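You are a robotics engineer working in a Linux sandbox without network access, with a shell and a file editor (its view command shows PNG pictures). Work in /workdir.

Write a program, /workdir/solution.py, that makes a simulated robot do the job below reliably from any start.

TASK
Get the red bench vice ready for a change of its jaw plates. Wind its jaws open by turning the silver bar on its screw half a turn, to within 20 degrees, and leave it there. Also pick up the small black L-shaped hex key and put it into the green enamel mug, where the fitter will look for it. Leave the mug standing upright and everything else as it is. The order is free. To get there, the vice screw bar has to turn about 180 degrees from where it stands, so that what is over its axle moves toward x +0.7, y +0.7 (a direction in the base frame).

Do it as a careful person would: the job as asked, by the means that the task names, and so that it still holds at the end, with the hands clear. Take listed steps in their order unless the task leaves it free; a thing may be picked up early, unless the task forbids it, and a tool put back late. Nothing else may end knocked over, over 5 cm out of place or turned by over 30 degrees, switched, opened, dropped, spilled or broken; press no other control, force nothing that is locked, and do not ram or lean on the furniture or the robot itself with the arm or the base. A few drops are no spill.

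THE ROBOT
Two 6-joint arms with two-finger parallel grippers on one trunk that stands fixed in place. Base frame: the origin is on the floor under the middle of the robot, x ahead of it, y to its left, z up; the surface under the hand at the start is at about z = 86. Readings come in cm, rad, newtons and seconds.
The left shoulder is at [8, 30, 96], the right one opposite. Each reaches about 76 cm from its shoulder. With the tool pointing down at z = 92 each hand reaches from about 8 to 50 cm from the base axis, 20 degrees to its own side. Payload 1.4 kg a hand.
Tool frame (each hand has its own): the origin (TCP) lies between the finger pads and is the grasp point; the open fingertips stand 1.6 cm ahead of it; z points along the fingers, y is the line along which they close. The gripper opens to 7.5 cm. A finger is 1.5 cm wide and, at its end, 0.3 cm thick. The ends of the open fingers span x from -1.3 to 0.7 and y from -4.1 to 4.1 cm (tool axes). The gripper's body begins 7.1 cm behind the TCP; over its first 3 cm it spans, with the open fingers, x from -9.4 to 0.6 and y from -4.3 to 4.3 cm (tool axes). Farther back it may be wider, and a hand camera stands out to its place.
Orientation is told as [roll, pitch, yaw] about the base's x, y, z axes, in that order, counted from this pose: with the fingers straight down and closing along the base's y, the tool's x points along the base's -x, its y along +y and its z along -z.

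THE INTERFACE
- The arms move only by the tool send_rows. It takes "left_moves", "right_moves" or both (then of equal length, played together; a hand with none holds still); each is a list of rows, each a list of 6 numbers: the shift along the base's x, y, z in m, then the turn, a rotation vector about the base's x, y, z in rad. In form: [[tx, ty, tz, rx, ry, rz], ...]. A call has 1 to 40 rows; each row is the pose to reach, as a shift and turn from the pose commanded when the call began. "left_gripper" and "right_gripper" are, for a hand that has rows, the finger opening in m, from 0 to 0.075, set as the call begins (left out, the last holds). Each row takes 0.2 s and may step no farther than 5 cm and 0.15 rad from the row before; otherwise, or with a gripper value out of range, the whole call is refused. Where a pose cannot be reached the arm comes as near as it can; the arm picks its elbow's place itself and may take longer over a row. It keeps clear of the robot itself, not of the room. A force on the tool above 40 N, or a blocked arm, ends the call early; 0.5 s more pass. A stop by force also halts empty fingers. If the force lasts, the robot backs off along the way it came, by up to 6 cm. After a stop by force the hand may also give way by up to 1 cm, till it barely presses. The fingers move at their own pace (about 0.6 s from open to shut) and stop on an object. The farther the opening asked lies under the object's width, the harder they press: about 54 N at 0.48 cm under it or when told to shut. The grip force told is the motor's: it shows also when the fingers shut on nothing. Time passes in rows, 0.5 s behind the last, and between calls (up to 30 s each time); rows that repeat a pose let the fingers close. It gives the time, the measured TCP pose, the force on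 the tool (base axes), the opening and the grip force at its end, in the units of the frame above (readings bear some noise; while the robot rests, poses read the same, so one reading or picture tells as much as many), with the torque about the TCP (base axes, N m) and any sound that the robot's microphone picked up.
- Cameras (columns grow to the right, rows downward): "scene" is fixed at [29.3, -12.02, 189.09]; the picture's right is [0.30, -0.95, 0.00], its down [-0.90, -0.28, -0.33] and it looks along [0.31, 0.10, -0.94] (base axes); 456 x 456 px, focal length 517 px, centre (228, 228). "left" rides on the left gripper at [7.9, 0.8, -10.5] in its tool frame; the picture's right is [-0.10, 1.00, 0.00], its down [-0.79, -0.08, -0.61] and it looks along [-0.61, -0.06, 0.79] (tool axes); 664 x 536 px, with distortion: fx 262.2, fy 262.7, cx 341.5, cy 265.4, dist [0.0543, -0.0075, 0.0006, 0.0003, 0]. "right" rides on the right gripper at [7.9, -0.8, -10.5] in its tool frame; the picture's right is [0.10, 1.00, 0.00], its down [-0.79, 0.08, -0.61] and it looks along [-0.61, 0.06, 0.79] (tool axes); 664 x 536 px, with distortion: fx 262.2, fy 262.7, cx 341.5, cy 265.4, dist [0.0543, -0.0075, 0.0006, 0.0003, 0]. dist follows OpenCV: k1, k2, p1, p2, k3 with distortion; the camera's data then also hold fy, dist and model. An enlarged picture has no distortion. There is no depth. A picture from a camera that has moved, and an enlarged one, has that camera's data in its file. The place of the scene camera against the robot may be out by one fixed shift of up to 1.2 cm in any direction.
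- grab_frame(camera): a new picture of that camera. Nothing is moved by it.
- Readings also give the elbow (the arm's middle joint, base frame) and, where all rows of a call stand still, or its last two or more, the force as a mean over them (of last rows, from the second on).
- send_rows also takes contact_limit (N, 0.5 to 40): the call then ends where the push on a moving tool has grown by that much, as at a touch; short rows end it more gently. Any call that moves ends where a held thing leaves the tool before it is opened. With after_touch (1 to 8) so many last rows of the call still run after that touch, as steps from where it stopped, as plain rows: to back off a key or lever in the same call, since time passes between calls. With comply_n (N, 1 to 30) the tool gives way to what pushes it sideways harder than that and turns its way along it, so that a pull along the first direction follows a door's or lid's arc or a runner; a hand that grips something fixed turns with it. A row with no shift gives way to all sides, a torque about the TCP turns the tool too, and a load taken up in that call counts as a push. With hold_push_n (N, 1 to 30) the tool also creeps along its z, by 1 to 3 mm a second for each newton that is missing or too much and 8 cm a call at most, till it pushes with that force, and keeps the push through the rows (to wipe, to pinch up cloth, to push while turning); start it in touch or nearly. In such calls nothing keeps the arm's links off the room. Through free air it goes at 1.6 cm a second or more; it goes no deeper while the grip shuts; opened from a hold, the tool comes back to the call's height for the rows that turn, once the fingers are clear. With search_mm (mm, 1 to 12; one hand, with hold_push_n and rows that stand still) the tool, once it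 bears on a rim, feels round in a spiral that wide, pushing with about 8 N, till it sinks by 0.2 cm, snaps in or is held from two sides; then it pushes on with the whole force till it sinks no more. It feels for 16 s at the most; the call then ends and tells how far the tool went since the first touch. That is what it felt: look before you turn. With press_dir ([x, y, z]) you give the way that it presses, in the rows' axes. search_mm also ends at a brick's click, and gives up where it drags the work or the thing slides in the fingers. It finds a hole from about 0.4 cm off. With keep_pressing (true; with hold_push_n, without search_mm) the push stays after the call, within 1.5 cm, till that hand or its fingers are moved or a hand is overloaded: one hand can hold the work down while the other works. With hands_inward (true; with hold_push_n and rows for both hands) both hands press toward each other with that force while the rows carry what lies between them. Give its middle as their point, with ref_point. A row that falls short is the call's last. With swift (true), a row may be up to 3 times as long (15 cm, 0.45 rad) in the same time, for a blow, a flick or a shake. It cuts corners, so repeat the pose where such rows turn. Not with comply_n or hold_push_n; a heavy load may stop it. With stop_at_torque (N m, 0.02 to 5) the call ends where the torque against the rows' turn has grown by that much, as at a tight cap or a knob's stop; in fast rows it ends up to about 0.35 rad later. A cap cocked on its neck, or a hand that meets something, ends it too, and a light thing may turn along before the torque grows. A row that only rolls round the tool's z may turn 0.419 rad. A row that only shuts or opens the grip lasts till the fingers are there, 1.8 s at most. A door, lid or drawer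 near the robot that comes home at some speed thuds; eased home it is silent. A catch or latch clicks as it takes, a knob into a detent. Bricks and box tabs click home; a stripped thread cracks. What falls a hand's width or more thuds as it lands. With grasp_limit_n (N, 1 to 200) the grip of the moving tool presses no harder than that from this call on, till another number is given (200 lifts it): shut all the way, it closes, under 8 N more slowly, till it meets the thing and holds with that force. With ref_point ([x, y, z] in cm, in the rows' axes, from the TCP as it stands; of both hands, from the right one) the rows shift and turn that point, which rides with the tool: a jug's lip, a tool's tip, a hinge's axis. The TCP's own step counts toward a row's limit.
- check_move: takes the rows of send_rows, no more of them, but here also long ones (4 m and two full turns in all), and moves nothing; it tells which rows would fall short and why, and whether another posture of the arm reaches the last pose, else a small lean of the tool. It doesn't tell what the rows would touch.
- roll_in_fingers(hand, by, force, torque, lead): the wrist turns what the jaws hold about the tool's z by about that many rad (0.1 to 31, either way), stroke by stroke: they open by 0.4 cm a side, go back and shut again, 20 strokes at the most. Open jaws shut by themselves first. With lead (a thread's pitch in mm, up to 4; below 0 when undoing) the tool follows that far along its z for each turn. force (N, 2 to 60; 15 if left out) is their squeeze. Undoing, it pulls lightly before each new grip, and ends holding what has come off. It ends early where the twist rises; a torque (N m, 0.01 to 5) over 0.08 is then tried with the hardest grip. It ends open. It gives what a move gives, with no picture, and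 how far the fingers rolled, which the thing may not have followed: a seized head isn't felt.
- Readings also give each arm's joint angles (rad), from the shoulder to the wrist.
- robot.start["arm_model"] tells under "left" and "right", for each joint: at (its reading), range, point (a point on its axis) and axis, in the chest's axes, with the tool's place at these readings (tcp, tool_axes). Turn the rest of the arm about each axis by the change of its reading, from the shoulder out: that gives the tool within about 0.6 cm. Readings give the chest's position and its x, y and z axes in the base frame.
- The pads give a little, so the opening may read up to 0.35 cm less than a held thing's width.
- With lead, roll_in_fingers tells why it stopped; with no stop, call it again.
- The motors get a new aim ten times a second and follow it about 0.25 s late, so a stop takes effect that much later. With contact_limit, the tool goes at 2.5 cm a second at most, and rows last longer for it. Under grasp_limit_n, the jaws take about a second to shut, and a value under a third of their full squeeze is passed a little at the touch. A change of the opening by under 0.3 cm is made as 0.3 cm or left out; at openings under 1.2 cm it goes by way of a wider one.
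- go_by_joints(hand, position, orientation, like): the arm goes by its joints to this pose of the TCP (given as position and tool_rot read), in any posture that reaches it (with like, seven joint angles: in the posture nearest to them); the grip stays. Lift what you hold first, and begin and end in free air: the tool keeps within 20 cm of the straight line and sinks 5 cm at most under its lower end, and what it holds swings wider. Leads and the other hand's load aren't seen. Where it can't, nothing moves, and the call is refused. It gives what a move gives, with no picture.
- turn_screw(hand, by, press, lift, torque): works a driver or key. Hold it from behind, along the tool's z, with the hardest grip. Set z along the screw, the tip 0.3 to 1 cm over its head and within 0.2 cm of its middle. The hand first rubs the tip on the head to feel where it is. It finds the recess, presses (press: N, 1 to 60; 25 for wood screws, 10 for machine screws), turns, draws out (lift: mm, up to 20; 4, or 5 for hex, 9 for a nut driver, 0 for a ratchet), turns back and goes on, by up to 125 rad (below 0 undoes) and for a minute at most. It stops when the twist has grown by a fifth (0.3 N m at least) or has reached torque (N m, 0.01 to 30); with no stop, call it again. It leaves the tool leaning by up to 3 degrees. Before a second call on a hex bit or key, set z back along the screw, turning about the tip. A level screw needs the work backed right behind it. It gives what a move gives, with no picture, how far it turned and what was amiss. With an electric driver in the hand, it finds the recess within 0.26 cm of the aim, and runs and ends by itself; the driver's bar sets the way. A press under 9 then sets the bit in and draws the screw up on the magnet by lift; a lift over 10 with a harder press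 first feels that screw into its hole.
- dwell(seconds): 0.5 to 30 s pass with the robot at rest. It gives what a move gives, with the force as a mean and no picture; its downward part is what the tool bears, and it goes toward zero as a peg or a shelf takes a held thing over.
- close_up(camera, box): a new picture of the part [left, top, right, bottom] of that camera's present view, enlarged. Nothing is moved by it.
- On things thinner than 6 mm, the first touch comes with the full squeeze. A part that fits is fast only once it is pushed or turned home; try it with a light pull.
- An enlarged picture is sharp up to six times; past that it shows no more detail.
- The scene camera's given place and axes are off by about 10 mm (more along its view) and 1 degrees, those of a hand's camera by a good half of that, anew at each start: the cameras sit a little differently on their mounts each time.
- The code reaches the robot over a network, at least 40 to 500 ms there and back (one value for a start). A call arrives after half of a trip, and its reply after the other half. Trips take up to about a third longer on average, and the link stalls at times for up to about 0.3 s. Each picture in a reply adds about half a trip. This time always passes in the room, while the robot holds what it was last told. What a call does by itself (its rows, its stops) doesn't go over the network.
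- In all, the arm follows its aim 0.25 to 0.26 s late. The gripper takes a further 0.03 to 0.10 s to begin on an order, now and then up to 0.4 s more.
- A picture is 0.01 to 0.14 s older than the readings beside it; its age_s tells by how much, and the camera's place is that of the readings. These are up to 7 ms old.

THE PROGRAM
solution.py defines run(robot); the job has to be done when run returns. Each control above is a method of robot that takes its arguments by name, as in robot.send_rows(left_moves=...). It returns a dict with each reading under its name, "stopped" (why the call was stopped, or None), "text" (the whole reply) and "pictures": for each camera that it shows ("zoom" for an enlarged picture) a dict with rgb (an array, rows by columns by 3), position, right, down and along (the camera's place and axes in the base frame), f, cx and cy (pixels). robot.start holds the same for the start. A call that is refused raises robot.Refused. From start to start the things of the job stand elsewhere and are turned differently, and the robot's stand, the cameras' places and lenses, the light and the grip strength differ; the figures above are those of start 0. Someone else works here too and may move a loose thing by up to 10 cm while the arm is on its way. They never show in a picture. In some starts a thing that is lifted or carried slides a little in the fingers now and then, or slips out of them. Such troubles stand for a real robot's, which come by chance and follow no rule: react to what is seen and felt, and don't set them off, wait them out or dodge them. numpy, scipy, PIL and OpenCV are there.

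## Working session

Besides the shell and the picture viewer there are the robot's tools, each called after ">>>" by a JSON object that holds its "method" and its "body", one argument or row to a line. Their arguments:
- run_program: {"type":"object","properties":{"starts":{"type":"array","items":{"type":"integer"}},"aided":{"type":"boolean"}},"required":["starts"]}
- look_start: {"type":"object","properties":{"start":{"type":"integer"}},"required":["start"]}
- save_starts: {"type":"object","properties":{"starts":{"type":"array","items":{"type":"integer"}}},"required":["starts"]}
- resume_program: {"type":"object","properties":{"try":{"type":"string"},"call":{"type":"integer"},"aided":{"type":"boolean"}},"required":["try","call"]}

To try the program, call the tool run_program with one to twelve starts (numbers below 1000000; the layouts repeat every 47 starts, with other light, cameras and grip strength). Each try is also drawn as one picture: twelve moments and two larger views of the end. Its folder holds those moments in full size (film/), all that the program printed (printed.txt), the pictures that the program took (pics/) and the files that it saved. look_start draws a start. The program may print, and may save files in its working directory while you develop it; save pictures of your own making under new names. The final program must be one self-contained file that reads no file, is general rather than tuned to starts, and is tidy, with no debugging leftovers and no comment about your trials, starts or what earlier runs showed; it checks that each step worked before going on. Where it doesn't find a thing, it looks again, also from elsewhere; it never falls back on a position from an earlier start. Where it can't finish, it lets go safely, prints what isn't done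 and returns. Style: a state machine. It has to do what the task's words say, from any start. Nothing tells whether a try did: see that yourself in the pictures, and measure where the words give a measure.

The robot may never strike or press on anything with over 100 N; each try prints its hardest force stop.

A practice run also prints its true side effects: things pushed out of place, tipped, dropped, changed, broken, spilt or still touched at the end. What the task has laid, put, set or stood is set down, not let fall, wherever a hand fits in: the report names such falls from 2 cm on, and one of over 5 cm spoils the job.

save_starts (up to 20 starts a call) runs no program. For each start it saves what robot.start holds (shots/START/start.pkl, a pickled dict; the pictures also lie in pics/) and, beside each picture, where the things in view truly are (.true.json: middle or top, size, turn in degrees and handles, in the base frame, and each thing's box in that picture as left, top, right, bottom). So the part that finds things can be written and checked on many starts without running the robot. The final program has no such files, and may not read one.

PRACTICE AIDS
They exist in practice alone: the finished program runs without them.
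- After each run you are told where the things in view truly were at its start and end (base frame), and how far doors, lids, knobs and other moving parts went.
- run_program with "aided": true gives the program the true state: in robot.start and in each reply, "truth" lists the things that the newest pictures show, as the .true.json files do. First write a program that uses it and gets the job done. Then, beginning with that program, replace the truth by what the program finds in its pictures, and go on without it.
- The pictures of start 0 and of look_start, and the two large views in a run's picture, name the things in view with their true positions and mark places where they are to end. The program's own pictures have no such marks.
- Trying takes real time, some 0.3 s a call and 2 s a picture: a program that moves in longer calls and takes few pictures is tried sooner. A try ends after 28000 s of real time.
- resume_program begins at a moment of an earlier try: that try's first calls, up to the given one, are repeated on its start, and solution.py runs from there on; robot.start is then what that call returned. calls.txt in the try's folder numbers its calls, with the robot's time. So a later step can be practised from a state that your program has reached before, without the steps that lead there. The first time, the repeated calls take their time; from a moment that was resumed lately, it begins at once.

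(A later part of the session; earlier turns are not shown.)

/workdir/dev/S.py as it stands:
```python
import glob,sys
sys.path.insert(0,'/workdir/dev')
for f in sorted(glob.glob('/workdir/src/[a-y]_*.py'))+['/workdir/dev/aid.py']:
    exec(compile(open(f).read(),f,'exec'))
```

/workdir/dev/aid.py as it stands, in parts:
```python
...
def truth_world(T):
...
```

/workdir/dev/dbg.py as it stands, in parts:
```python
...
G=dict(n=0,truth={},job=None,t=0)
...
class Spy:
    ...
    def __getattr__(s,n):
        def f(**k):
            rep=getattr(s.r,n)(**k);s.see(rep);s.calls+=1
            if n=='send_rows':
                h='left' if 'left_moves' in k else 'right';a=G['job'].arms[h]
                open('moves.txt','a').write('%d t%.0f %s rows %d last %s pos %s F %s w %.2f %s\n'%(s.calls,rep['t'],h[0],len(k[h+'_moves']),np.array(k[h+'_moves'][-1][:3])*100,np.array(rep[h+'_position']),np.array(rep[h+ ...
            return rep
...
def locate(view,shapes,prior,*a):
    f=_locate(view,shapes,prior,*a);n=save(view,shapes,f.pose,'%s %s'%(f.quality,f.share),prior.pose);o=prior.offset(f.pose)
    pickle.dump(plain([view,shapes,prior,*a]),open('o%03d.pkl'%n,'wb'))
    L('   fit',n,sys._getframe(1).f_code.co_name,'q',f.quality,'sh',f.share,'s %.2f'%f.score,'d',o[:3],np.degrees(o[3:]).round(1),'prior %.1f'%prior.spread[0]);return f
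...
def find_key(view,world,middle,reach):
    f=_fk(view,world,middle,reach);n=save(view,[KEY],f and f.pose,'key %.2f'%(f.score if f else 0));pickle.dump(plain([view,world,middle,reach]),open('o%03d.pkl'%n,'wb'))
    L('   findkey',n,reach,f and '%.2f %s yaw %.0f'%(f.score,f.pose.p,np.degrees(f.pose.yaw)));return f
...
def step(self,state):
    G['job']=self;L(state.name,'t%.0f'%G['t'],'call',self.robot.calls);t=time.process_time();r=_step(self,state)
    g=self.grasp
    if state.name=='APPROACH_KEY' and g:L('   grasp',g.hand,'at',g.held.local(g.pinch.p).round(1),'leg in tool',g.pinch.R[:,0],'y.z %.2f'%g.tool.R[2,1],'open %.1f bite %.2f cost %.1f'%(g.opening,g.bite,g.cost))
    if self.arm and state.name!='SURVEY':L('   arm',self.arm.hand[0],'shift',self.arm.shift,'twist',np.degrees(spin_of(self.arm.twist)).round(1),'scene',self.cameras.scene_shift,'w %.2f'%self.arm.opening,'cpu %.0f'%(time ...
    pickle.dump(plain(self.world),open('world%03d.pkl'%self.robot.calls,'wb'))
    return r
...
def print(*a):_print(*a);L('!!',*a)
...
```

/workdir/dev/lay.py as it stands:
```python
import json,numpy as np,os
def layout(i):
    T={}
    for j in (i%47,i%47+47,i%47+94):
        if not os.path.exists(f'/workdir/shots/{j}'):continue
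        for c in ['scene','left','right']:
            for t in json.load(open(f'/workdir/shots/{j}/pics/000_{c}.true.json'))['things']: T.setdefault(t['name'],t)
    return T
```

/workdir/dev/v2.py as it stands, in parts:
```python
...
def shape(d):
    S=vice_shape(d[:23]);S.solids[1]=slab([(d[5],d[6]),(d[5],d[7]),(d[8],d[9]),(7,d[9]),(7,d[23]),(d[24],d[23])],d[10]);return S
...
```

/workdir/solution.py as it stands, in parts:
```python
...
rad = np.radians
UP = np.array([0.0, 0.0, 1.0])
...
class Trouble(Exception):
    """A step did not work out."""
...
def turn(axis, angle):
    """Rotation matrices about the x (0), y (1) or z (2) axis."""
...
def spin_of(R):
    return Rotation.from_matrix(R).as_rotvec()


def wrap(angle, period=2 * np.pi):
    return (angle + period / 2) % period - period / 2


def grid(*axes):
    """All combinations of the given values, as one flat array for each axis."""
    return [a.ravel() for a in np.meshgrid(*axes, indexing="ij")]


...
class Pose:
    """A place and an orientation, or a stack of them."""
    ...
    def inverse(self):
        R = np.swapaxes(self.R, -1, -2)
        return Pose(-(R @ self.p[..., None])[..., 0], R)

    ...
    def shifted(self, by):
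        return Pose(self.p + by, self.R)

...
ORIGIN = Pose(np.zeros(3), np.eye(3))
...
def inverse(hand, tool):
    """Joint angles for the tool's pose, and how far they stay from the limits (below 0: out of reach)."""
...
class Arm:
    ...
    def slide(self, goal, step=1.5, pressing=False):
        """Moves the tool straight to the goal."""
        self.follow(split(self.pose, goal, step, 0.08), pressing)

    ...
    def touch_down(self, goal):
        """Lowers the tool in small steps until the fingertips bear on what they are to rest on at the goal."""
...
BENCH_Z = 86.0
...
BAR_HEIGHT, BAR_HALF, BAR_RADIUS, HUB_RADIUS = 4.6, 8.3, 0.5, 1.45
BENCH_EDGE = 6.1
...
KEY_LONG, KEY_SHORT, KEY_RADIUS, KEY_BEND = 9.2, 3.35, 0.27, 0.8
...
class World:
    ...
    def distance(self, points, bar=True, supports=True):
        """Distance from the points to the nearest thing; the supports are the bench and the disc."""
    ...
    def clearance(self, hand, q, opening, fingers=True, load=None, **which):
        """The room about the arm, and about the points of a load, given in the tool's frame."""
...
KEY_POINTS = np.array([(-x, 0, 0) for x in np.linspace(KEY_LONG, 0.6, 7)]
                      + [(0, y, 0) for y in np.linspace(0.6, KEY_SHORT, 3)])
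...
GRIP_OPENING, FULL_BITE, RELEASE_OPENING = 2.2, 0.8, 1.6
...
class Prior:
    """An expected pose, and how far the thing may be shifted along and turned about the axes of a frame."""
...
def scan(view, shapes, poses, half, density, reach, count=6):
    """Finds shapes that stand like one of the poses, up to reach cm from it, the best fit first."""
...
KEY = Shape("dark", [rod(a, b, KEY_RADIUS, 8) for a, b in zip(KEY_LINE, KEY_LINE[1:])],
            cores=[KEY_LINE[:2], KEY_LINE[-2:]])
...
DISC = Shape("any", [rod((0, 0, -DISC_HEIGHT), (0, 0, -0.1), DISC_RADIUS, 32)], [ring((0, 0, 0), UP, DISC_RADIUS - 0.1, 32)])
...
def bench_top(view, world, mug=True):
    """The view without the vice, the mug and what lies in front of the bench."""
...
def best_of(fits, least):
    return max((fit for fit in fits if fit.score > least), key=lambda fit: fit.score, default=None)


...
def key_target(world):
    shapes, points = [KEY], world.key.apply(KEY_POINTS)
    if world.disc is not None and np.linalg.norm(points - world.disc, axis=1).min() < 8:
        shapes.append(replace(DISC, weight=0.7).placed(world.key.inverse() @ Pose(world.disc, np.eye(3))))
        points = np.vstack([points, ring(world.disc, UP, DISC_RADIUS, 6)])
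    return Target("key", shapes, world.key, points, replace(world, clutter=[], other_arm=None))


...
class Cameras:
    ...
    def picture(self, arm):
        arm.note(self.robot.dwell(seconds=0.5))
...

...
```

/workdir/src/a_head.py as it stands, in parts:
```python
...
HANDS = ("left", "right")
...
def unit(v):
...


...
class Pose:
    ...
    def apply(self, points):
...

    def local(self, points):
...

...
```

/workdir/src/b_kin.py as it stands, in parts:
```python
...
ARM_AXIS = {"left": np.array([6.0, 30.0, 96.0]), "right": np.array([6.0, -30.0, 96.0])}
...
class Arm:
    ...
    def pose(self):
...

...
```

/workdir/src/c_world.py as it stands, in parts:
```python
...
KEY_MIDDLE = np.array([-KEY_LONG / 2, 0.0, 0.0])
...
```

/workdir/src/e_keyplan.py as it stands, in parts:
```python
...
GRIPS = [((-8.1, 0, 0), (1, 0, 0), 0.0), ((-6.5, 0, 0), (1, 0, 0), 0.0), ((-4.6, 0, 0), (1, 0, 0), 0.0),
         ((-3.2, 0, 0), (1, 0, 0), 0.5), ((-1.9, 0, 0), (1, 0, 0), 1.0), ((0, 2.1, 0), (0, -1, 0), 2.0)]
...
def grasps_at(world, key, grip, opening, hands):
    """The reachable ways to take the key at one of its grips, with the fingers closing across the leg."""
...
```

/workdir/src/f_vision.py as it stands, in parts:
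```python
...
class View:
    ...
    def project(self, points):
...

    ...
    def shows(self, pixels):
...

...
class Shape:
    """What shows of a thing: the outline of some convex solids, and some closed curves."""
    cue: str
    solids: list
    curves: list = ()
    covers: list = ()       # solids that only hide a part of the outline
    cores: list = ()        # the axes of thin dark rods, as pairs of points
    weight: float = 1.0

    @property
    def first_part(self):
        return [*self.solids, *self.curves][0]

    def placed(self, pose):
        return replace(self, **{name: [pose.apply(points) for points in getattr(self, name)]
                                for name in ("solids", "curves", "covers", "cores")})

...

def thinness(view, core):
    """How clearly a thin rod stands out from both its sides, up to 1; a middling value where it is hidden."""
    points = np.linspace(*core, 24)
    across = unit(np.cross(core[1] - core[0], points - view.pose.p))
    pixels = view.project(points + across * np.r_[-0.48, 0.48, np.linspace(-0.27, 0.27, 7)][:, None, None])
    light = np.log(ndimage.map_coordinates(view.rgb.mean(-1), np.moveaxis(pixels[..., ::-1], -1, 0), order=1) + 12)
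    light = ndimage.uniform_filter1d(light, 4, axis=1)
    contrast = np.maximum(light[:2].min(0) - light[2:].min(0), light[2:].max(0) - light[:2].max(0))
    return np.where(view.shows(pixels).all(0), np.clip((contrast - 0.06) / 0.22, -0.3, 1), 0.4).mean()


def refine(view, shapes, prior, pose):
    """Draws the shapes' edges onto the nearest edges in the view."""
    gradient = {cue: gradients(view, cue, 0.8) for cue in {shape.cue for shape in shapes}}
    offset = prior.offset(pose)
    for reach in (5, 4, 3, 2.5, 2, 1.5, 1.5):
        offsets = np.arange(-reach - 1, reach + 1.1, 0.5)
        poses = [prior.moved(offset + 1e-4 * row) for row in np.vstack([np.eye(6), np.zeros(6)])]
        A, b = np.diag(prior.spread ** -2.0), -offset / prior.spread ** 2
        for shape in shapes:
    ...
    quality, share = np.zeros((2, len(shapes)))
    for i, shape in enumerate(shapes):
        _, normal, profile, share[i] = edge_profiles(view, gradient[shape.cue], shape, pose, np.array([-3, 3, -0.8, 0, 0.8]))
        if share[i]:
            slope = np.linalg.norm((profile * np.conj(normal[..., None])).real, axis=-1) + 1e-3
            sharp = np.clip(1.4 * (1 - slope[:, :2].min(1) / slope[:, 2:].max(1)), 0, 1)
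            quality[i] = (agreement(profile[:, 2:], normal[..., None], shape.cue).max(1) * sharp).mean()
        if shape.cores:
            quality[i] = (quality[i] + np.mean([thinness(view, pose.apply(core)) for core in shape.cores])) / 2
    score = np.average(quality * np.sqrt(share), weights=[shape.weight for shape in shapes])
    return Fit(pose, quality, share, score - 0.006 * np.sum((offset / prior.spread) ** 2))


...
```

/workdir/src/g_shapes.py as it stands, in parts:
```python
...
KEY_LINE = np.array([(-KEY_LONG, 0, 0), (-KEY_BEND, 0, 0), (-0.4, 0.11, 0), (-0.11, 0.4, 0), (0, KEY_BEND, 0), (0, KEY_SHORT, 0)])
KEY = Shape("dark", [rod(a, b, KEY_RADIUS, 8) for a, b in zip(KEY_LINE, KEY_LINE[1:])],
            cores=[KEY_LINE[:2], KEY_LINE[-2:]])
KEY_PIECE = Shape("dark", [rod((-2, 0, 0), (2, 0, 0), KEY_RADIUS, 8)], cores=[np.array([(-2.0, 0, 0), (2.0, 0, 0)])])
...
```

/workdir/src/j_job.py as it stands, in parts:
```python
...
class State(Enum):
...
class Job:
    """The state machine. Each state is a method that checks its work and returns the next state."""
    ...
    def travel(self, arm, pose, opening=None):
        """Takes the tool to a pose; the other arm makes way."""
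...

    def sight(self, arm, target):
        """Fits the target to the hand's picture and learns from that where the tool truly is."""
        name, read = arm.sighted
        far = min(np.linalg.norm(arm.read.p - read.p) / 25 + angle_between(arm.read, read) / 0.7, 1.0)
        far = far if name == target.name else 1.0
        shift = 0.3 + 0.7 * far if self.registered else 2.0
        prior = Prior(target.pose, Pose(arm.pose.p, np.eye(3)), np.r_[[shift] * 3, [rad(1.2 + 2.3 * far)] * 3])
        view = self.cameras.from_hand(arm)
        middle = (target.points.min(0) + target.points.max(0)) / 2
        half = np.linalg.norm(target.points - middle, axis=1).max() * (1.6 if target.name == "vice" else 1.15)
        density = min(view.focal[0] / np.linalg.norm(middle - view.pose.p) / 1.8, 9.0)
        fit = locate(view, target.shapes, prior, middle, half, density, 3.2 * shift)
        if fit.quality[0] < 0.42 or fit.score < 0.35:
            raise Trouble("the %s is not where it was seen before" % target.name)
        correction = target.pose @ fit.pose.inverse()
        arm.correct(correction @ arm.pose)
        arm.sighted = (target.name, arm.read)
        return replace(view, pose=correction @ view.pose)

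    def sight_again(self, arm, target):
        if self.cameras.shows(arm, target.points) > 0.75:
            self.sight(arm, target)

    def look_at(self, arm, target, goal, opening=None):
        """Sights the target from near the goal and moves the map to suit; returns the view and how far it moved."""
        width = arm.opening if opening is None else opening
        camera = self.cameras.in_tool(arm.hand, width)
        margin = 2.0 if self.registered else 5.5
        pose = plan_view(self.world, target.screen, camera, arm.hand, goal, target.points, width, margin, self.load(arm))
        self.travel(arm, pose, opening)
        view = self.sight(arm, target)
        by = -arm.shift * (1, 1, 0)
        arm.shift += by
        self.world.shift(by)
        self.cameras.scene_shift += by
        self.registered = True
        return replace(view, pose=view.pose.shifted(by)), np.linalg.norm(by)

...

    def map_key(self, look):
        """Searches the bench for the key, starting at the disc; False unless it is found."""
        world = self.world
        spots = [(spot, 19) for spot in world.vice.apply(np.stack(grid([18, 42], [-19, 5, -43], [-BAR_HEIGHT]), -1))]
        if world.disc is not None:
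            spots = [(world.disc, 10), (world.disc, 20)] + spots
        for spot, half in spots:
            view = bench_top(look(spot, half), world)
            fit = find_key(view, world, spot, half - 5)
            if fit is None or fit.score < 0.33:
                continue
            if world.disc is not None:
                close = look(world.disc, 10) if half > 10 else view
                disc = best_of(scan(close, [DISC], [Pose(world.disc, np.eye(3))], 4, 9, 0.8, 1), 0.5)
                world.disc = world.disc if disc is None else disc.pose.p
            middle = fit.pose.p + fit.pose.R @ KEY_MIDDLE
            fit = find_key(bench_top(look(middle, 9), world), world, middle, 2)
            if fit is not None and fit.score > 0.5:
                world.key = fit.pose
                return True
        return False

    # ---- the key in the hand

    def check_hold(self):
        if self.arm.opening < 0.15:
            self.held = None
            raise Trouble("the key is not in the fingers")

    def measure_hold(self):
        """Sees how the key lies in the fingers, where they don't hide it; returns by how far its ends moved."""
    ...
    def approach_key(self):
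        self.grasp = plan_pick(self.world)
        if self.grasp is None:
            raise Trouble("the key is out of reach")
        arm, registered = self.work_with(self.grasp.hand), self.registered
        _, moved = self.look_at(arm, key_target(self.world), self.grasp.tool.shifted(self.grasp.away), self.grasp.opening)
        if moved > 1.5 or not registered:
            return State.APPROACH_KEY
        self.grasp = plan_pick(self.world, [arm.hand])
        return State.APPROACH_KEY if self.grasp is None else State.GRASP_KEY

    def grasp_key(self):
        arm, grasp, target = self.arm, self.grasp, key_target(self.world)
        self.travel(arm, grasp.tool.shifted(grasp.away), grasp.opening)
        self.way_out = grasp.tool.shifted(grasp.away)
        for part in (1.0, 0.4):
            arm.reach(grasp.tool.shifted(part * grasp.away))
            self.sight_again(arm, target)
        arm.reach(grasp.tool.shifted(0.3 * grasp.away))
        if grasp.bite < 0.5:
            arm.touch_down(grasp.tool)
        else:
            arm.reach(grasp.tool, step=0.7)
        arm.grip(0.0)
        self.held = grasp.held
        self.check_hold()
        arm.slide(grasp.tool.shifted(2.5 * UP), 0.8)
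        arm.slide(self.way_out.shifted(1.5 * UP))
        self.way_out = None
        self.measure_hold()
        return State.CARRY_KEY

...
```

View /tmp/a.jpg

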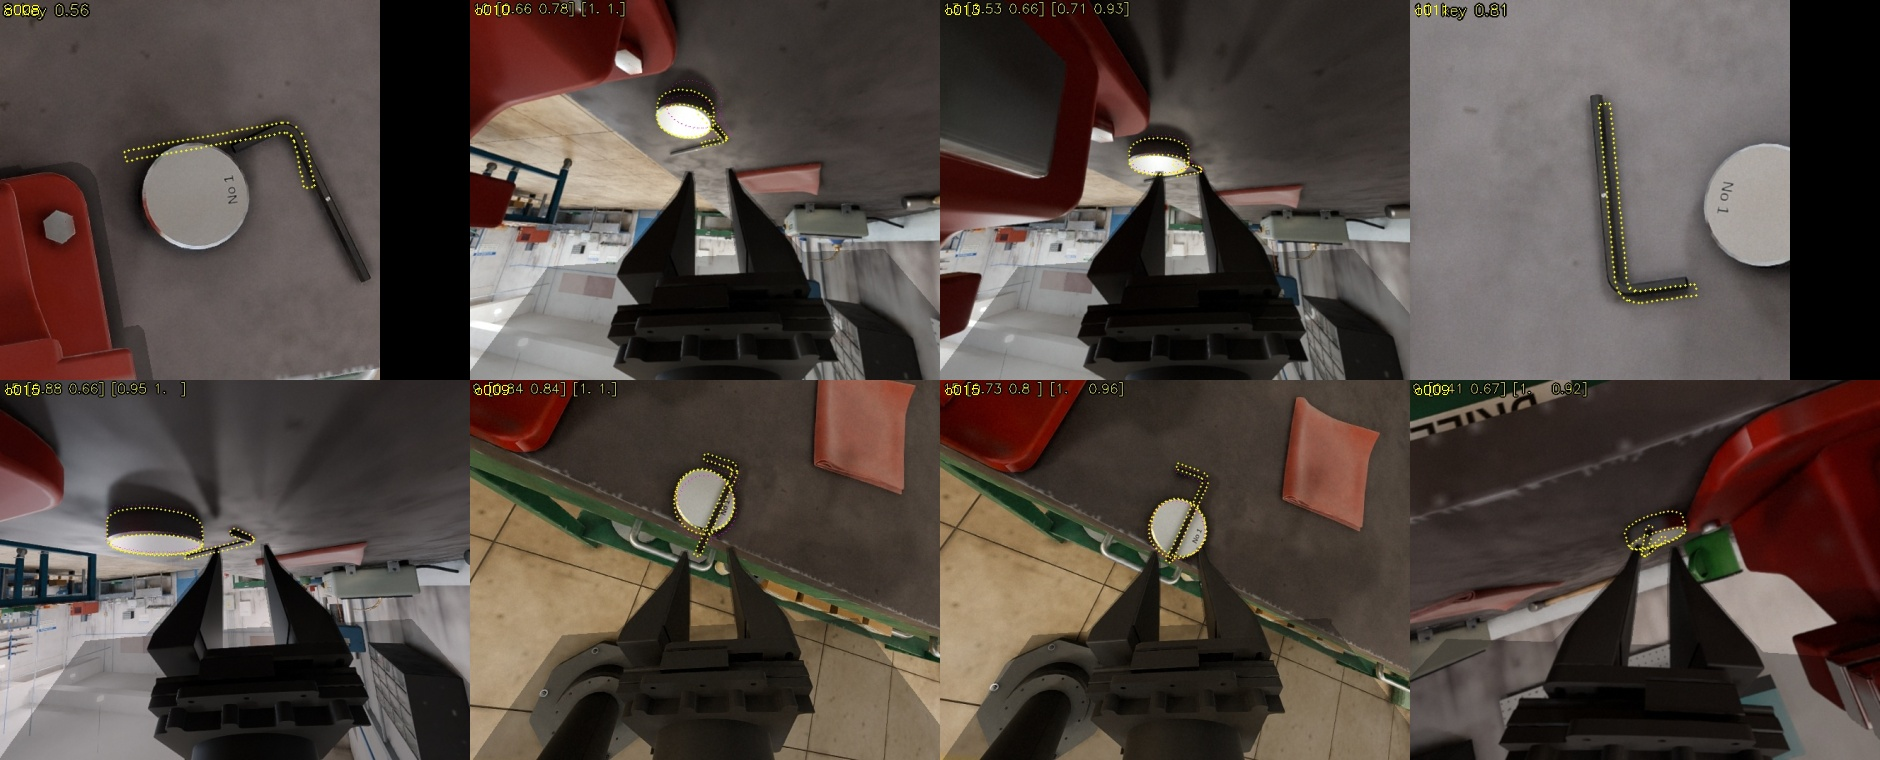

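```bash
cd /workdir && cat dev/p3.py; cat > dev/p4.py <<'E'
from S import *
from lay import layout
for i in range(47):
    w=truth_world(layout(i).values())
    if w.mug is None or w.key is None: print(i,'incomplete');continue
    r=lambda p:'%2.0f/%2.0f'%tuple(np.linalg.norm((p-ARM_AXIS[h])[:2]) for h in HANDS)
    gs=sorted([g for grip in GRIPS for g in grasps_at(w,w.key,grip,2.2,HANDS)],key=lambda g:g.cost)
    out=''
    for h in HANDS:
        g=[g for g in gs if g.hand==h]
        out+=' | %s '%h[0]+('-' if not g else '%.1f@%.1f'%(g[0].cost,g[0].held.local(g[0].pinch.p)[0]))
    print(i,'vice %.0f,%.0f y%.0f'%(*w.vice.p[:2],np.degrees(w.vice.yaw)),'key',r(w.key.p+w.key.R@KEY_MIDDLE),'mug',r(w.mug),out)
E
cd dev && python3 p4.py
```

```text
from S import *
from lay import layout
import time
for i in range(47):
    w=truth_world(layout(i).values());t=time.time()
    s1=plan_stroke(w,0,np.pi);s2=plan_stroke(w,s1.last-s1.first,np.pi,s1.hand)
    s='%d %s%.0f %s%.0f-%.0f'%(i,s1.hand[0],np.degrees(s1.first),s2.hand[0],np.degrees(s2.first),np.degrees(s2.last))
    if w.mug is None or w.key is None or w.disc is None: print(s,end=' | ');continue
    g=plan_pick(w);p=g and plan_placing(w,g.hand,g.held)
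    print(s,g and '%s x%.0f o%.1f c%.1f l%.1f c%.1f'%(g.hand[0],g.held.local(g.pinch.p)[0],g.opening,g.cost,p.lift,p.cost),'%.0fs'%(time.time()-t),end=' | ')
0 vice 69,9 y-45 key 69/56 mug 90/71  | l 0.5@-8.1 | r 0.5@-8.1
1 vice 50,-13 y90 key 65/68 mug 47/75  | l 2.3@-8.1 | r -
2 vice 44,-16 y-45 key 78/41 mug 94/62  | l - | r 0.0@-8.1
3 vice 52,5 y-0 key 76/60 mug 85/75  | l 1.3@-8.1 | r 0.3@-8.1
4 vice 69,9 y-45 key 68/56 mug 91/76  | l 0.4@-8.1 | r 0.5@-8.1
5 vice 47,5 y45 key 70/74 mug 76/98  | l - | r 0.5@-8.1
6 vice 52,15 y-0 key 66/59 mug 77/82  | l 0.5@-8.1 | r 0.3@-8.1
7 vice 62,2 y-45 key 70/48 mug 96/69  | l 0.5@-8.1 | r 0.1@-8.1
8 vice 47,-19 y-45 key 92/48 mug 91/55  | l - | r 0.1@-8.1
9 vice 50,-13 y90 key 69/79 mug 50/71  | l 1.8@-8.1 | r -
10 vice 44,-16 y-45 key 78/34 mug 91/50  | l 1.3@-8.1 | r 0.0@-8.1
11 vice 50,-13 y90 key 65/68 mug 60/82  | l 2.2@-8.1 | r -
12 vice 42,15 y-0 key 58/50 mug 66/70  | l 0.3@-8.1 | r 0.1@-8.1
13 vice 69,9 y-45 key 77/63 mug 92/70  | l 0.7@-8.1 | r 1.0@-8.1
14 vice 69,9 y-45 key 71/57 mug 87/69  | l 0.5@-8.1 | r 0.5@-8.1
15 vice 47,10 y-0 key 65/53 mug 82/74  | l 0.5@-8.1 | r 0.2@-8.1
16 vice 42,15 y-0 key 67/60 mug 71/79  | l 0.5@-8.1 | r 0.3@-8.1
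17 vice 50,-13 y90 key 62/66 mug 48/78  | l 3.4@0.0 | r -
18 vice 42,15 y-0 key 67/60 mug 79/77  | l 0.5@-8.1 | r 0.3@-8.1
19 vice 50,-13 y90 key 70/77 mug 56/87  | l 2.0@-8.1 | r -
20 vice 50,-13 y90 key 65/69 mug 50/79  | l 2.3@-8.1 | r -
21 vice 69,9 y-45 key 72/58 mug 92/76  | l 0.5@-8.1 | r 0.6@-8.1
22 incomplete
23 vice 47,15 y-0 key 63/56 mug 73/76  | l 0.4@-8.1 | r 0.2@-8.1
24 incomplete
25 vice 40,-19 y-45 key 90/42 mug 97/59  | l - | r 0.0@-8.1
26 vice 47,-2 y45 key 69/70 mug 60/82  | l - | r 1.2@-8.1
27 vice 42,20 y-0 key 58/56 mug 77/84  | l 0.3@-8.1 | r 0.3@-8.1
28 vice 42,10 y-0 key 61/48 mug 77/72  | l 0.4@-8.1 | r 0.1@-8.1
29 vice 50,-13 y90 key 64/67 mug 45/60  | l 2.2@-8.1 | r -
30 vice 50,-13 y90 key 66/69 mug 57/81  | l 2.6@0.0 | r -
31 vice 42,10 y-0 key 63/58 mug 77/72  | l 0.7@-8.1 | r 0.5@-8.1
32 vice 47,10 y-0 key 67/55 mug 73/74  | l 0.5@-8.1 | r 0.2@-8.1
33 vice 42,10 y-0 key 65/57 mug 73/75  | l 0.4@-8.1 | r 0.3@-8.1
34 vice 47,20 y-0 key 60/57 mug 71/74  | l 0.3@-8.1 | r 0.3@-8.1
35 vice 50,-13 y90 key 70/77 mug 46/70  | l 1.7@-4.6 | r -
36 vice 50,-13 y90 key 63/67 mug 46/60  | l 2.5@-8.1 | r -
37 vice 40,-19 y-45 key 81/36 mug 101/62  | l - | r 0.0@-8.1
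38 vice 37,-23 y-45 key 82/35 mug 100/59  | l - | r 0.0@-8.1
39 vice 50,-13 y90 key 69/78 mug 72/93  | l 1.8@-8.1 | r -
40 vice 37,15 y-0 key 58/50 mug 59/68  | l 0.3@-8.1 | r 0.1@-8.1
41 vice 52,5 y-0 key 75/59 mug 81/77  | l 1.1@-8.1 | r 0.3@-8.1
42 incomplete
43 vice 42,15 y-0 key 58/50 mug 68/66  | l 0.3@-8.1 | r 0.1@-8.1
44 vice 50,-13 y90 key 66/69 mug 48/77  | l 2.6@0.0 | r -
45 vice 62,2 y-45 key 71/49 mug 99/70  | l 0.5@-8.1 | r 0.1@-8.1
46 incomplete
```

```bash
cd /workdir && python3 - <<'E'
s=open('src/f_vision.py').read()
s=s.replace('''    cores: list = ()        # the axes of thin dark rods, as pairs of points
''','''    cores: list = ()        # the axes of thin dark rods, as pairs of points
    gaps: list = ()         # where those rods must not go on
''')
s=s.replace('''for name in ("solids", "curves", "covers", "cores")})''','''for name in ("solids", "curves", "covers", "cores", "gaps")})''')
old=s[s.index("def thinness"):s.index("def refine")]
new='''def thinness(view, core, hidden):
    """How clearly a thin rod stands out from like-coloured ground on both its sides, up to 1."""
    points = np.linspace(*core, 24)
    across = unit(np.cross(core[1] - core[0], points - view.pose.p))
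    pixels = view.project(points + across * np.r_[-0.48, 0.48, np.linspace(-0.27, 0.27, 7)][:, None, None])
    rgb = ndimage.uniform_filter1d(cv2.remap(view.rgb, pixels.astype(np.float32), None, cv2.INTER_LINEAR), 4, axis=1)
    light = np.log(rgb.mean(-1) + 12)
    contrast = np.maximum(light[:2].min(0) - light[2:].min(0), light[2:].max(0) - light[:2].max(0))
    unlike = np.ptp(np.log((rgb[0] + 12) / (rgb[1] + 12)), axis=-1)
    clear = np.clip((contrast - 0.06) / 0.22, -0.3, 1) - np.clip(3 * unlike - 0.6, 0, 1)
    return np.where(view.shows(pixels).all(0), clear, hidden).mean()


'''
s=s.replace(old,new)
s=s.replace('''            quality[i] = (quality[i] + np.mean([thinness(view, pose.apply(core)) for core in shape.cores])) / 2
''','''            quality[i] = (quality[i] + np.mean([thinness(view, pose.apply(core), 0.4) for core in shape.cores])) / 2
            quality[i] -= 0.4 * max([thinness(view, pose.apply(gap), 0.0) - 0.3 for gap in shape.gaps] + [0.0])
''')
open('src/f_vision.py','w').write(s)
s=open('src/g_shapes.py').read()
s=s.replace('''            cores=[KEY_LINE[:2], KEY_LINE[-2:]])''','''            cores=[KEY_LINE[:2], KEY_LINE[-2:]],
            gaps=[end + np.outer((0.6, 2.0), way) for end, way in ((KEY_LINE[0], (-1, 0, 0)), (KEY_LINE[-1], (0, 1, 0)))])''')
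open('src/g_shapes.py','w').write(s)
E
cat >> dev/aid.py <<'E'
def unplain(x):
    if isinstance(x,tuple) and len(x)==2 and isinstance(x[0],str):
        d={k:(v.astype('f4') if k=='rgb' else unplain(v)) for k,v in x[1].items()}
        return globals()[x[0]](**d)
    if isinstance(x,list):return [unplain(v) for v in x]
    return x
def load(f): return unplain(pickle.load(open(f,'rb')))
E
cat > dev/r1.py <<'E'
from S import *
for f in sys.argv[1:]:
    view,world,middle,reach=load('/workdir/runs/%s.pkl'%f)
    k=find_key(view,world,middle,reach);print(f,reach,k and '%.2f %s %.0f'%(k.score,k.pose.p,np.degrees(k.pose.yaw)))
E
cd dev; python3 r1.py 018_start3/o0{04,05,15,16,17} 018_start48/o0{04,08,09,16} 018_start1/o0{04,08,10,11,17} 018_start6/o0{04,05,11,12,17,18} 018_start2/o004
```

```text
018_start3/o004 5 0.81 [ 69.18 -17.47  87.67] -6
018_start3/o005 2 0.76 [ 69.18 -17.47  87.67] -6
018_start3/o015 5 0.22 [ 69.28 -16.78  86.27] -53
018_start3/o016 15 0.44 [ 70.56 -25.88  86.27] -167
018_start3/o017 2 0.37 [ 70.58 -25.88  86.27] -167
018_start48/o004 5 0.86 [67.05  8.09 87.67] 82
018_start48/o008 5 0.59 [71.53  6.66 86.27] 1
018_start48/o009 2 0.57 [71.4   6.69 86.27] 2
018_start48/o016 2 0.56 [70.54  6.87 86.27] 1
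018_start1/o004 5 0.85 [66.25  8.95 87.67] 82
018_start1/o008 5 0.27 [61.49  6.68 87.13] -160
018_start1/o010 15 0.91 [70.85  9.57 86.27] 106
018_start1/o011 2 0.80 [70.42  9.82 86.27] 106
018_start1/o017 5 0.78 [71.13  5.64 86.27] 46
018_start6/o004 5 0.74 [65.27 -9.49 87.67] -6
018_start6/o005 2 0.66 [64.91 -9.43 87.67] -6
018_start6/o011 5 0.71 [66.   -6.57 87.67] -2
018_start6/o012 2 0.81 [66.38 -6.57 87.67] -2
018_start6/o017 5 0.55 [68.81  2.56 86.27] 33
018_start6/o018 2 0.75 [69.25  2.86 86.27] 33
018_start2/o004 5 0.85 [ 49.46 -39.92  87.67] -53
```

```bash
cd /workdir && python3 - <<'E'
s=open('src/j_job.py').read()
old=s[s.index("    def map_key(self, look):"):s.index("    # ---- the key in the hand")]
new='''    def map_key(self, look):
        """Searches the bench for the key, starting at the disc; False unless it is found."""
        world, fits = self.world, []
        spots = [(spot, 19) for spot in world.vice.apply(np.stack(grid([18, 42], [-19, 5, -43], [-BAR_HEIGHT]), -1))]
        if world.disc is not None:
            spots = [(world.disc, 10), (world.disc, 20)] + spots
            disc = best_of(scan(look(world.disc, 10), [DISC], [Pose(world.disc, np.eye(3))], 4, 9, 0.8, 1), 0.5)
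            world.disc = world.disc if disc is None else disc.pose.p
        for spot, half in spots:
            fit = find_key(bench_top(look(spot, half), world), world, spot, half - 5)
            if fit is not None and fit.score > 0.33 and half > 10:
                middle = fit.pose.p + fit.pose.R @ KEY_MIDDLE
                fit = find_key(bench_top(look(middle, 9), world), world, middle, 2)
            fits += [fit] if fit is not None else []
            if best_of(fits, 0.68) is not None:
                break
        fit = best_of(fits, 0.52)
        world.key = fit and fit.pose
        return fit is not None

'''
s=s.replace(old,new)
old=s[s.index("    def sight_again"):s.index("    def look_at")]
new='''    def sight_again(self, arm, target):
        if self.cameras.shows(arm, target.points) > 0.75:
            self.sight(arm, target, 0.2)

    def adjust_key(self, view):
        """Corrects the key's place against the things about it, from a hand's picture."""
        key = self.world.key
        middle = key.p + key.R @ KEY_MIDDLE
        prior = Prior(key, Pose(middle, np.eye(3)), np.r_[0.3, 0.3, 0.03, rad([1, 1, 2])])
        fit = locate(view, [KEY], prior, middle, 7, min(view.focal[0] / np.linalg.norm(middle - view.pose.p) / 1.8, 9.0), 0.7)
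        if fit.quality[0] > 0.55:
            self.world.key = fit.pose

'''
s=s.replace(old,new)
s=s.replace('''    def sight(self, arm, target):''','''    def sight(self, arm, target, least=0.42):''')
s=s.replace('''        if fit.quality[0] < 0.42 or fit.score < 0.35:
            raise Trouble("the %s is not where it was seen before" % target.name)
        correction = target.pose @ fit.pose.inverse()
''','''        if fit.quality[0] < least:
            raise Trouble("the %s is not where it was seen before" % target.name)
        correction = target.pose @ fit.pose.inverse() if fit.score > 0.35 else ORIGIN
''')
s=s.replace('''        _, moved = self.look_at(arm, key_target(self.world), self.grasp.tool.shifted(self.grasp.away), self.grasp.opening)
''','''        view, moved = self.look_at(arm, key_target(self.world), self.grasp.tool.shifted(self.grasp.away), self.grasp.opening)
        self.adjust_key(view)
''')
s=s.replace('''        for part in (1.0, 0.4):
            arm.reach(grasp.tool.shifted(part * grasp.away))
            self.sight_again(arm, target)
        arm.reach(grasp.tool.shifted(0.3 * grasp.away))
        if grasp.bite < 0.5:
            arm.touch_down(grasp.tool)
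        else:
            arm.reach(grasp.tool, step=0.7)
''','''        for part in (0.6, 0.25):
            self.sight_again(arm, target)
            arm.slide(grasp.tool.shifted(part * grasp.away), 0.7)
        self.sight_again(arm, target)
        if grasp.bite < 0.5:
            arm.touch_down(grasp.tool)
        else:
            arm.reach(grasp.tool, 0.3, 0.5)
''')
open('src/j_job.py','w').write(s)

s=open('dev/dbg.py').read()
s=s.replace("""            if n=='send_rows':
""","""            if n=='send_rows':
                MV.append((s.calls,k,{x:rep[x] for x in rep if x.startswith(('left','right'))},rep['stopped']));pickle.dump(MV,open('mv.pkl','wb'))
""")
s=s.replace("G=dict(","MV=[]\nG=dict(")
open('dev/dbg.py','w').write(s)
E
cat > dev/exp1.py <<'E'

# ---- pick experiments
import random
def truth_key(k):
    K=turn(2,rad(k['yaw']));c=np.array(k['centre']);h=np.array(k['handles'][0]);d=K.T@(h-c)
    if d[0]>0:K=turn(2,rad(k['yaw']+180));d=K.T@(h-c)
    return Pose(h+K@[5.47,0,0],K@turn(0,np.arctan2(-d[2],-d[1]) if abs(d[2])>.15 else (0 if d[1]<0 else np.pi)))
def X(*a): open('exp.txt','a').write(' '.join(str(x) for x in a)+'\n')
KIND=dict(grip=None)
def plan_pick(world,hands=HANDS):
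    grip,tilt,skew=KIND['k']
    point=world.key.p+world.key.R@grip[0];key=Pose(point,turn(2,rad(skew)))@world.key.shifted(-point)
    if skew and world.distance(key.apply(KEY_POINTS)+.5*UP).min()<.4:return None
    gs=[g for g in grasps_at(world,key,grip,GRIP_OPENING+2*np.tan(abs(rad(skew))),hands) if tilt is None or abs(abs(np.degrees(np.arcsin(g.tool.R[2,1])))-tilt)<4]
    return min(gs,key=lambda g:g.cost,default=None)
def set_down(job,rng):
    arm,w=job.arm,job.world;g=job.grasp
    kp=(g.tool@job.held);mid=kp.p+kp.R@KEY_MIDDLE
    for _ in range(3000):
        to=w.disc*[1,1,0]+np.r_[rng.uniform(-13,13,2),BENCH_Z+KEY_RADIUS+.25];T=Pose(to,turn(2,rng.uniform(-1,1)))@Pose(-mid,np.eye(3))
        tool=T@g.tool;P=(T@kp).apply(KEY_POINTS)
        q,sl=inverse(arm.hand,tool)
        if sl<.1 or inverse(arm.hand,tool.shifted(g.away))[1]<.1 or w.vice.local(P)[:,0].min()<BENCH_EDGE+2.5 or w.distance(P+.5*UP,supports=False).min()<1.5 or np.linalg.norm((P-w.disc)[:,:2],axis=1).min()<3.8:continue
        if w.clearance(arm.hand,q,2.2,fingers=False)<1.3 or w.clearance(arm.hand,q,2.2)<-.75:continue
        break
    else: tool=g.tool.shifted(.3*UP)
    job.travel(arm,tool.shifted(g.away));arm.slide(tool,.7);arm.grip(2.2);job.held=None;arm.slide(tool.shifted(g.away))
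def run(robot):
    job=Job(Spy(robot));rng=np.random.default_rng(int(abs(robot.start['right_position'][0])*1000));job.step(State.PREPARE)
    for n in range(N_TRIALS):
        job.key_tries=0
        if job.step(State.SURVEY)!=State.APPROACH_KEY: X('no key');break
        w=job.world;T=G['truth'];tk=truth_key(T['hex key']);off=w.disc-np.array(T['hardness sample']['centre'])
        e=tk.local(w.key.p-off*[1,1,0]);ey=np.degrees(wrap(w.key.yaw-tk.yaw))
        kinds=[(g,t,k) for g in GRIPS for t,k in VARIANTS];random.Random(int(rng.integers(1e9))).shuffle(kinds)
        if w.key.p[2]>87: kinds=[(GRIPS[i],0,0) for i in (2,1,0)]+kinds
        for KIND['k'] in kinds:
            if plan_pick(w):break
        else: X('no grasp');break
        s=State.APPROACH_KEY;n0=G['n']
        for _ in range(6):
            if s in(State.APPROACH_KEY,State.GRASP_KEY):s0=s;s=job.step(s)
        g=job.grasp;ok=s==State.CARRY_KEY
        if g:
            d=g.held.inverse()@job.held if ok else None
            X(n,'pics',n0,G['n'],'OK ' if ok else 'FAIL '+s0.name,g.hand[0],'r%.0f'%np.linalg.norm((g.tool.p-ARM_AXIS[g.hand])[:2]),'grip',KIND['k'][0][0][:2],'tilt',KIND['k'][1],'skew',KIND['k'][2],'lean %.0f'%np.degrees(np.arcsin(g.pinch.R[2,0])),'bite %.2f'%g.bite,'w %.2f'%job.arm.opening,'scene err',e[:2].round(1),'%.0f'%ey,*(['pinch',job.held.local(g.pinch.p).round(1),'rot',np.degrees(spin_of(d.R)).round()] if ok else []))
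        if ok:
            try:set_down(job,rng)
            except Trouble as t:X('set down',t);job.arm.grip(2.2);job.held=None
        else: job.step(State.RECOVER)
N_TRIALS=24
VARIANTS=[(0,0),(0,0),(10,0),(20,0),(30,0),(0,20),(0,-20)]
E
cat > dev/mk.sh <<'E'
#!/bin/sh
cd /workdir; if [ "$1" = final ]; then cat src/[a-y]_*.py > solution.py; else cat src/[a-y]_*.py dev/dbg.py $1 > solution.py; fi; python3 -c "import solution" && wc -l solution.py; rm -rf __pycache__
E
dev/mk.sh dev/exp1.py
```

```text
1742 solution.py
```

>>> {"method": "run_program", "body": {
  "starts": [12,7],
  "aided": true
}}

```text
start 12: the program ran to its end; ended at 1087 s after 802 calls; force stops 0; side effects: none; picture: runs/019_start12/film.png
truly, at the start (base frame, cm): vice screw bar middle [42.0, 15.0, 90.6], turned to 0.0 degrees (shut 0.0, open 200.0); hex key middle [50.6, -5.9, 87.0], turned -6.0 degrees; mug top [66.4, 4.6, 86.4], turned -38.0 degrees; vice jaw middle [49.5, 15.0, 93.0], slid to 0.0 (shut 0.0, open 8.0); hardness sample middle [50.6, -6.0, 86.7], turned 0.0 degrees; shop rag middle [69.5, -22.0, 86.3], its own corners [[64.0, -30.4, 86.1], [64.6, -30.4, 86.3], [64.6, -30.1, 86.4], [64.1, -29.7, 86.6]], 27% lying open; swarf-coated parallel middle [56.5, -58.0, 87.2], turned -94.0 degrees; swarf-coated parallel middle [63.5, -58.0, 87.2], turned -86.0 degrees; enamel mug middle [67.6, 3.7, 90.0], turned -38.0 degrees; hardened punch middle [76.6, 15.0, 88.5], turned 0.0 degrees; drills drawer middle [66.8, -5.0, 73.1], slid to 0.0 (shut 0.0, open 41.6)
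truly, at the end (base frame, cm): vice screw bar middle [42.0, 15.0, 90.6], turned to 0.0 degrees (shut 0.0, open 200.0); hex key middle [58.4, -18.2, 86.2], turned -127.0 degrees; mug top [66.4, 4.6, 86.4], turned -38.0 degrees; hardness sample middle [50.7, -5.8, 86.7], turned 0.0 degrees; shop rag middle [69.5, -22.0, 86.3], its own corners [[64.0, -30.4, 86.1], [64.6, -30.4, 86.3], [64.6, -30.1, 86.4], [64.1, -29.7, 86.6]], 27% lying open; enamel mug middle [67.6, 3.7, 90.0], turned -38.0 degrees; drills drawer middle [66.8, -5.0, 73.1], slid to 0.0 (shut 0.0, open 41.6); vice jaw middle [49.5, 15.0, 93.0], slid to 0.0 (shut 0.0, open 8.0); hardened punch middle [76.6, 15.0, 88.5], turned 0.0 degrees; hammer middle [98.5, -20.0, 87.6], turned -80.0 degrees
truly, parts that move: vice screw bar turns from 0 (shut) to 200 (open) degrees: 0 at the start, 0 to 0 on the way, 0 at the end; vice jaw slides from 0 (shut) to 80 (open) mm: 0 at the start, 0 to 0 on the way, 0 at the end; drills drawer slides from 0 (shut) to 416 (open) mm: 0 at the start, 0 to 0 on the way, 0 at the end

start 7: the program ran to its end; ended at 1138 s after 766 calls; force stops 0; side effects: none; picture: runs/019_start7/film.png
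truly, at the start (base frame, cm): vice screw bar middle [61.5, 2.1, 90.6], turned to 0.0 degrees (shut 0.0, open 200.0); hex key middle [54.5, -20.5, 87.0], turned -51.0 degrees; mug top [74.9, -36.7, 86.4], turned -122.0 degrees; hardness sample middle [54.4, -20.5, 86.7], turned -45.0 degrees; shop rag middle [54.8, -43.5, 86.3], its own corners [[44.9, -45.5, 86.1], [45.4, -45.9, 86.3], [45.6, -45.7, 86.4], [45.5, -45.1, 86.6]], 27% lying open; drills drawer middle [64.9, -29.5, 73.1], slid to 0.0 (shut 0.0, open 41.6); enamel mug middle [74.1, -38.0, 90.0], turned -122.0 degrees; vice jaw middle [66.8, -3.2, 93.0], slid to 0.0 (shut 0.0, open 8.0)
truly, at the end (base frame, cm): vice screw bar middle [61.5, 2.1, 90.6], turned to 0.0 degrees (shut 0.0, open 200.0); hex key middle [49.5, -26.4, 86.2], turned 30.0 degrees; mug top [74.9, -36.7, 86.4], turned -122.0 degrees; hardness sample middle [55.0, -20.3, 86.7], turned -46.0 degrees; shop rag middle [54.9, -43.5, 86.3], its own corners [[45.0, -45.3, 86.1], [45.5, -45.7, 86.3], [45.6, -45.5, 86.4], [45.6, -44.8, 86.6]], 27% lying open; enamel mug middle [74.1, -38.0, 90.0], turned -122.0 degrees; vice jaw middle [66.8, -3.2, 93.0], slid to 0.0 (shut 0.0, open 8.0); hardened punch middle [87.7, -24.0, 88.5], turned -45.0 degrees
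truly, parts that move: vice screw bar turns from 0 (shut) to 200 (open) degrees: 0 at the start, 0 to 0 on the way, 0 at the end; drills drawer slides from 0 (shut) to 416 (open) mm: 0 at the start, 0 to 0 on the way, 0 at the end; vice jaw slides from 0 (shut) to 80 (open) mm: 0 at the start, 0 to 0 on the way, 0 at the end
```

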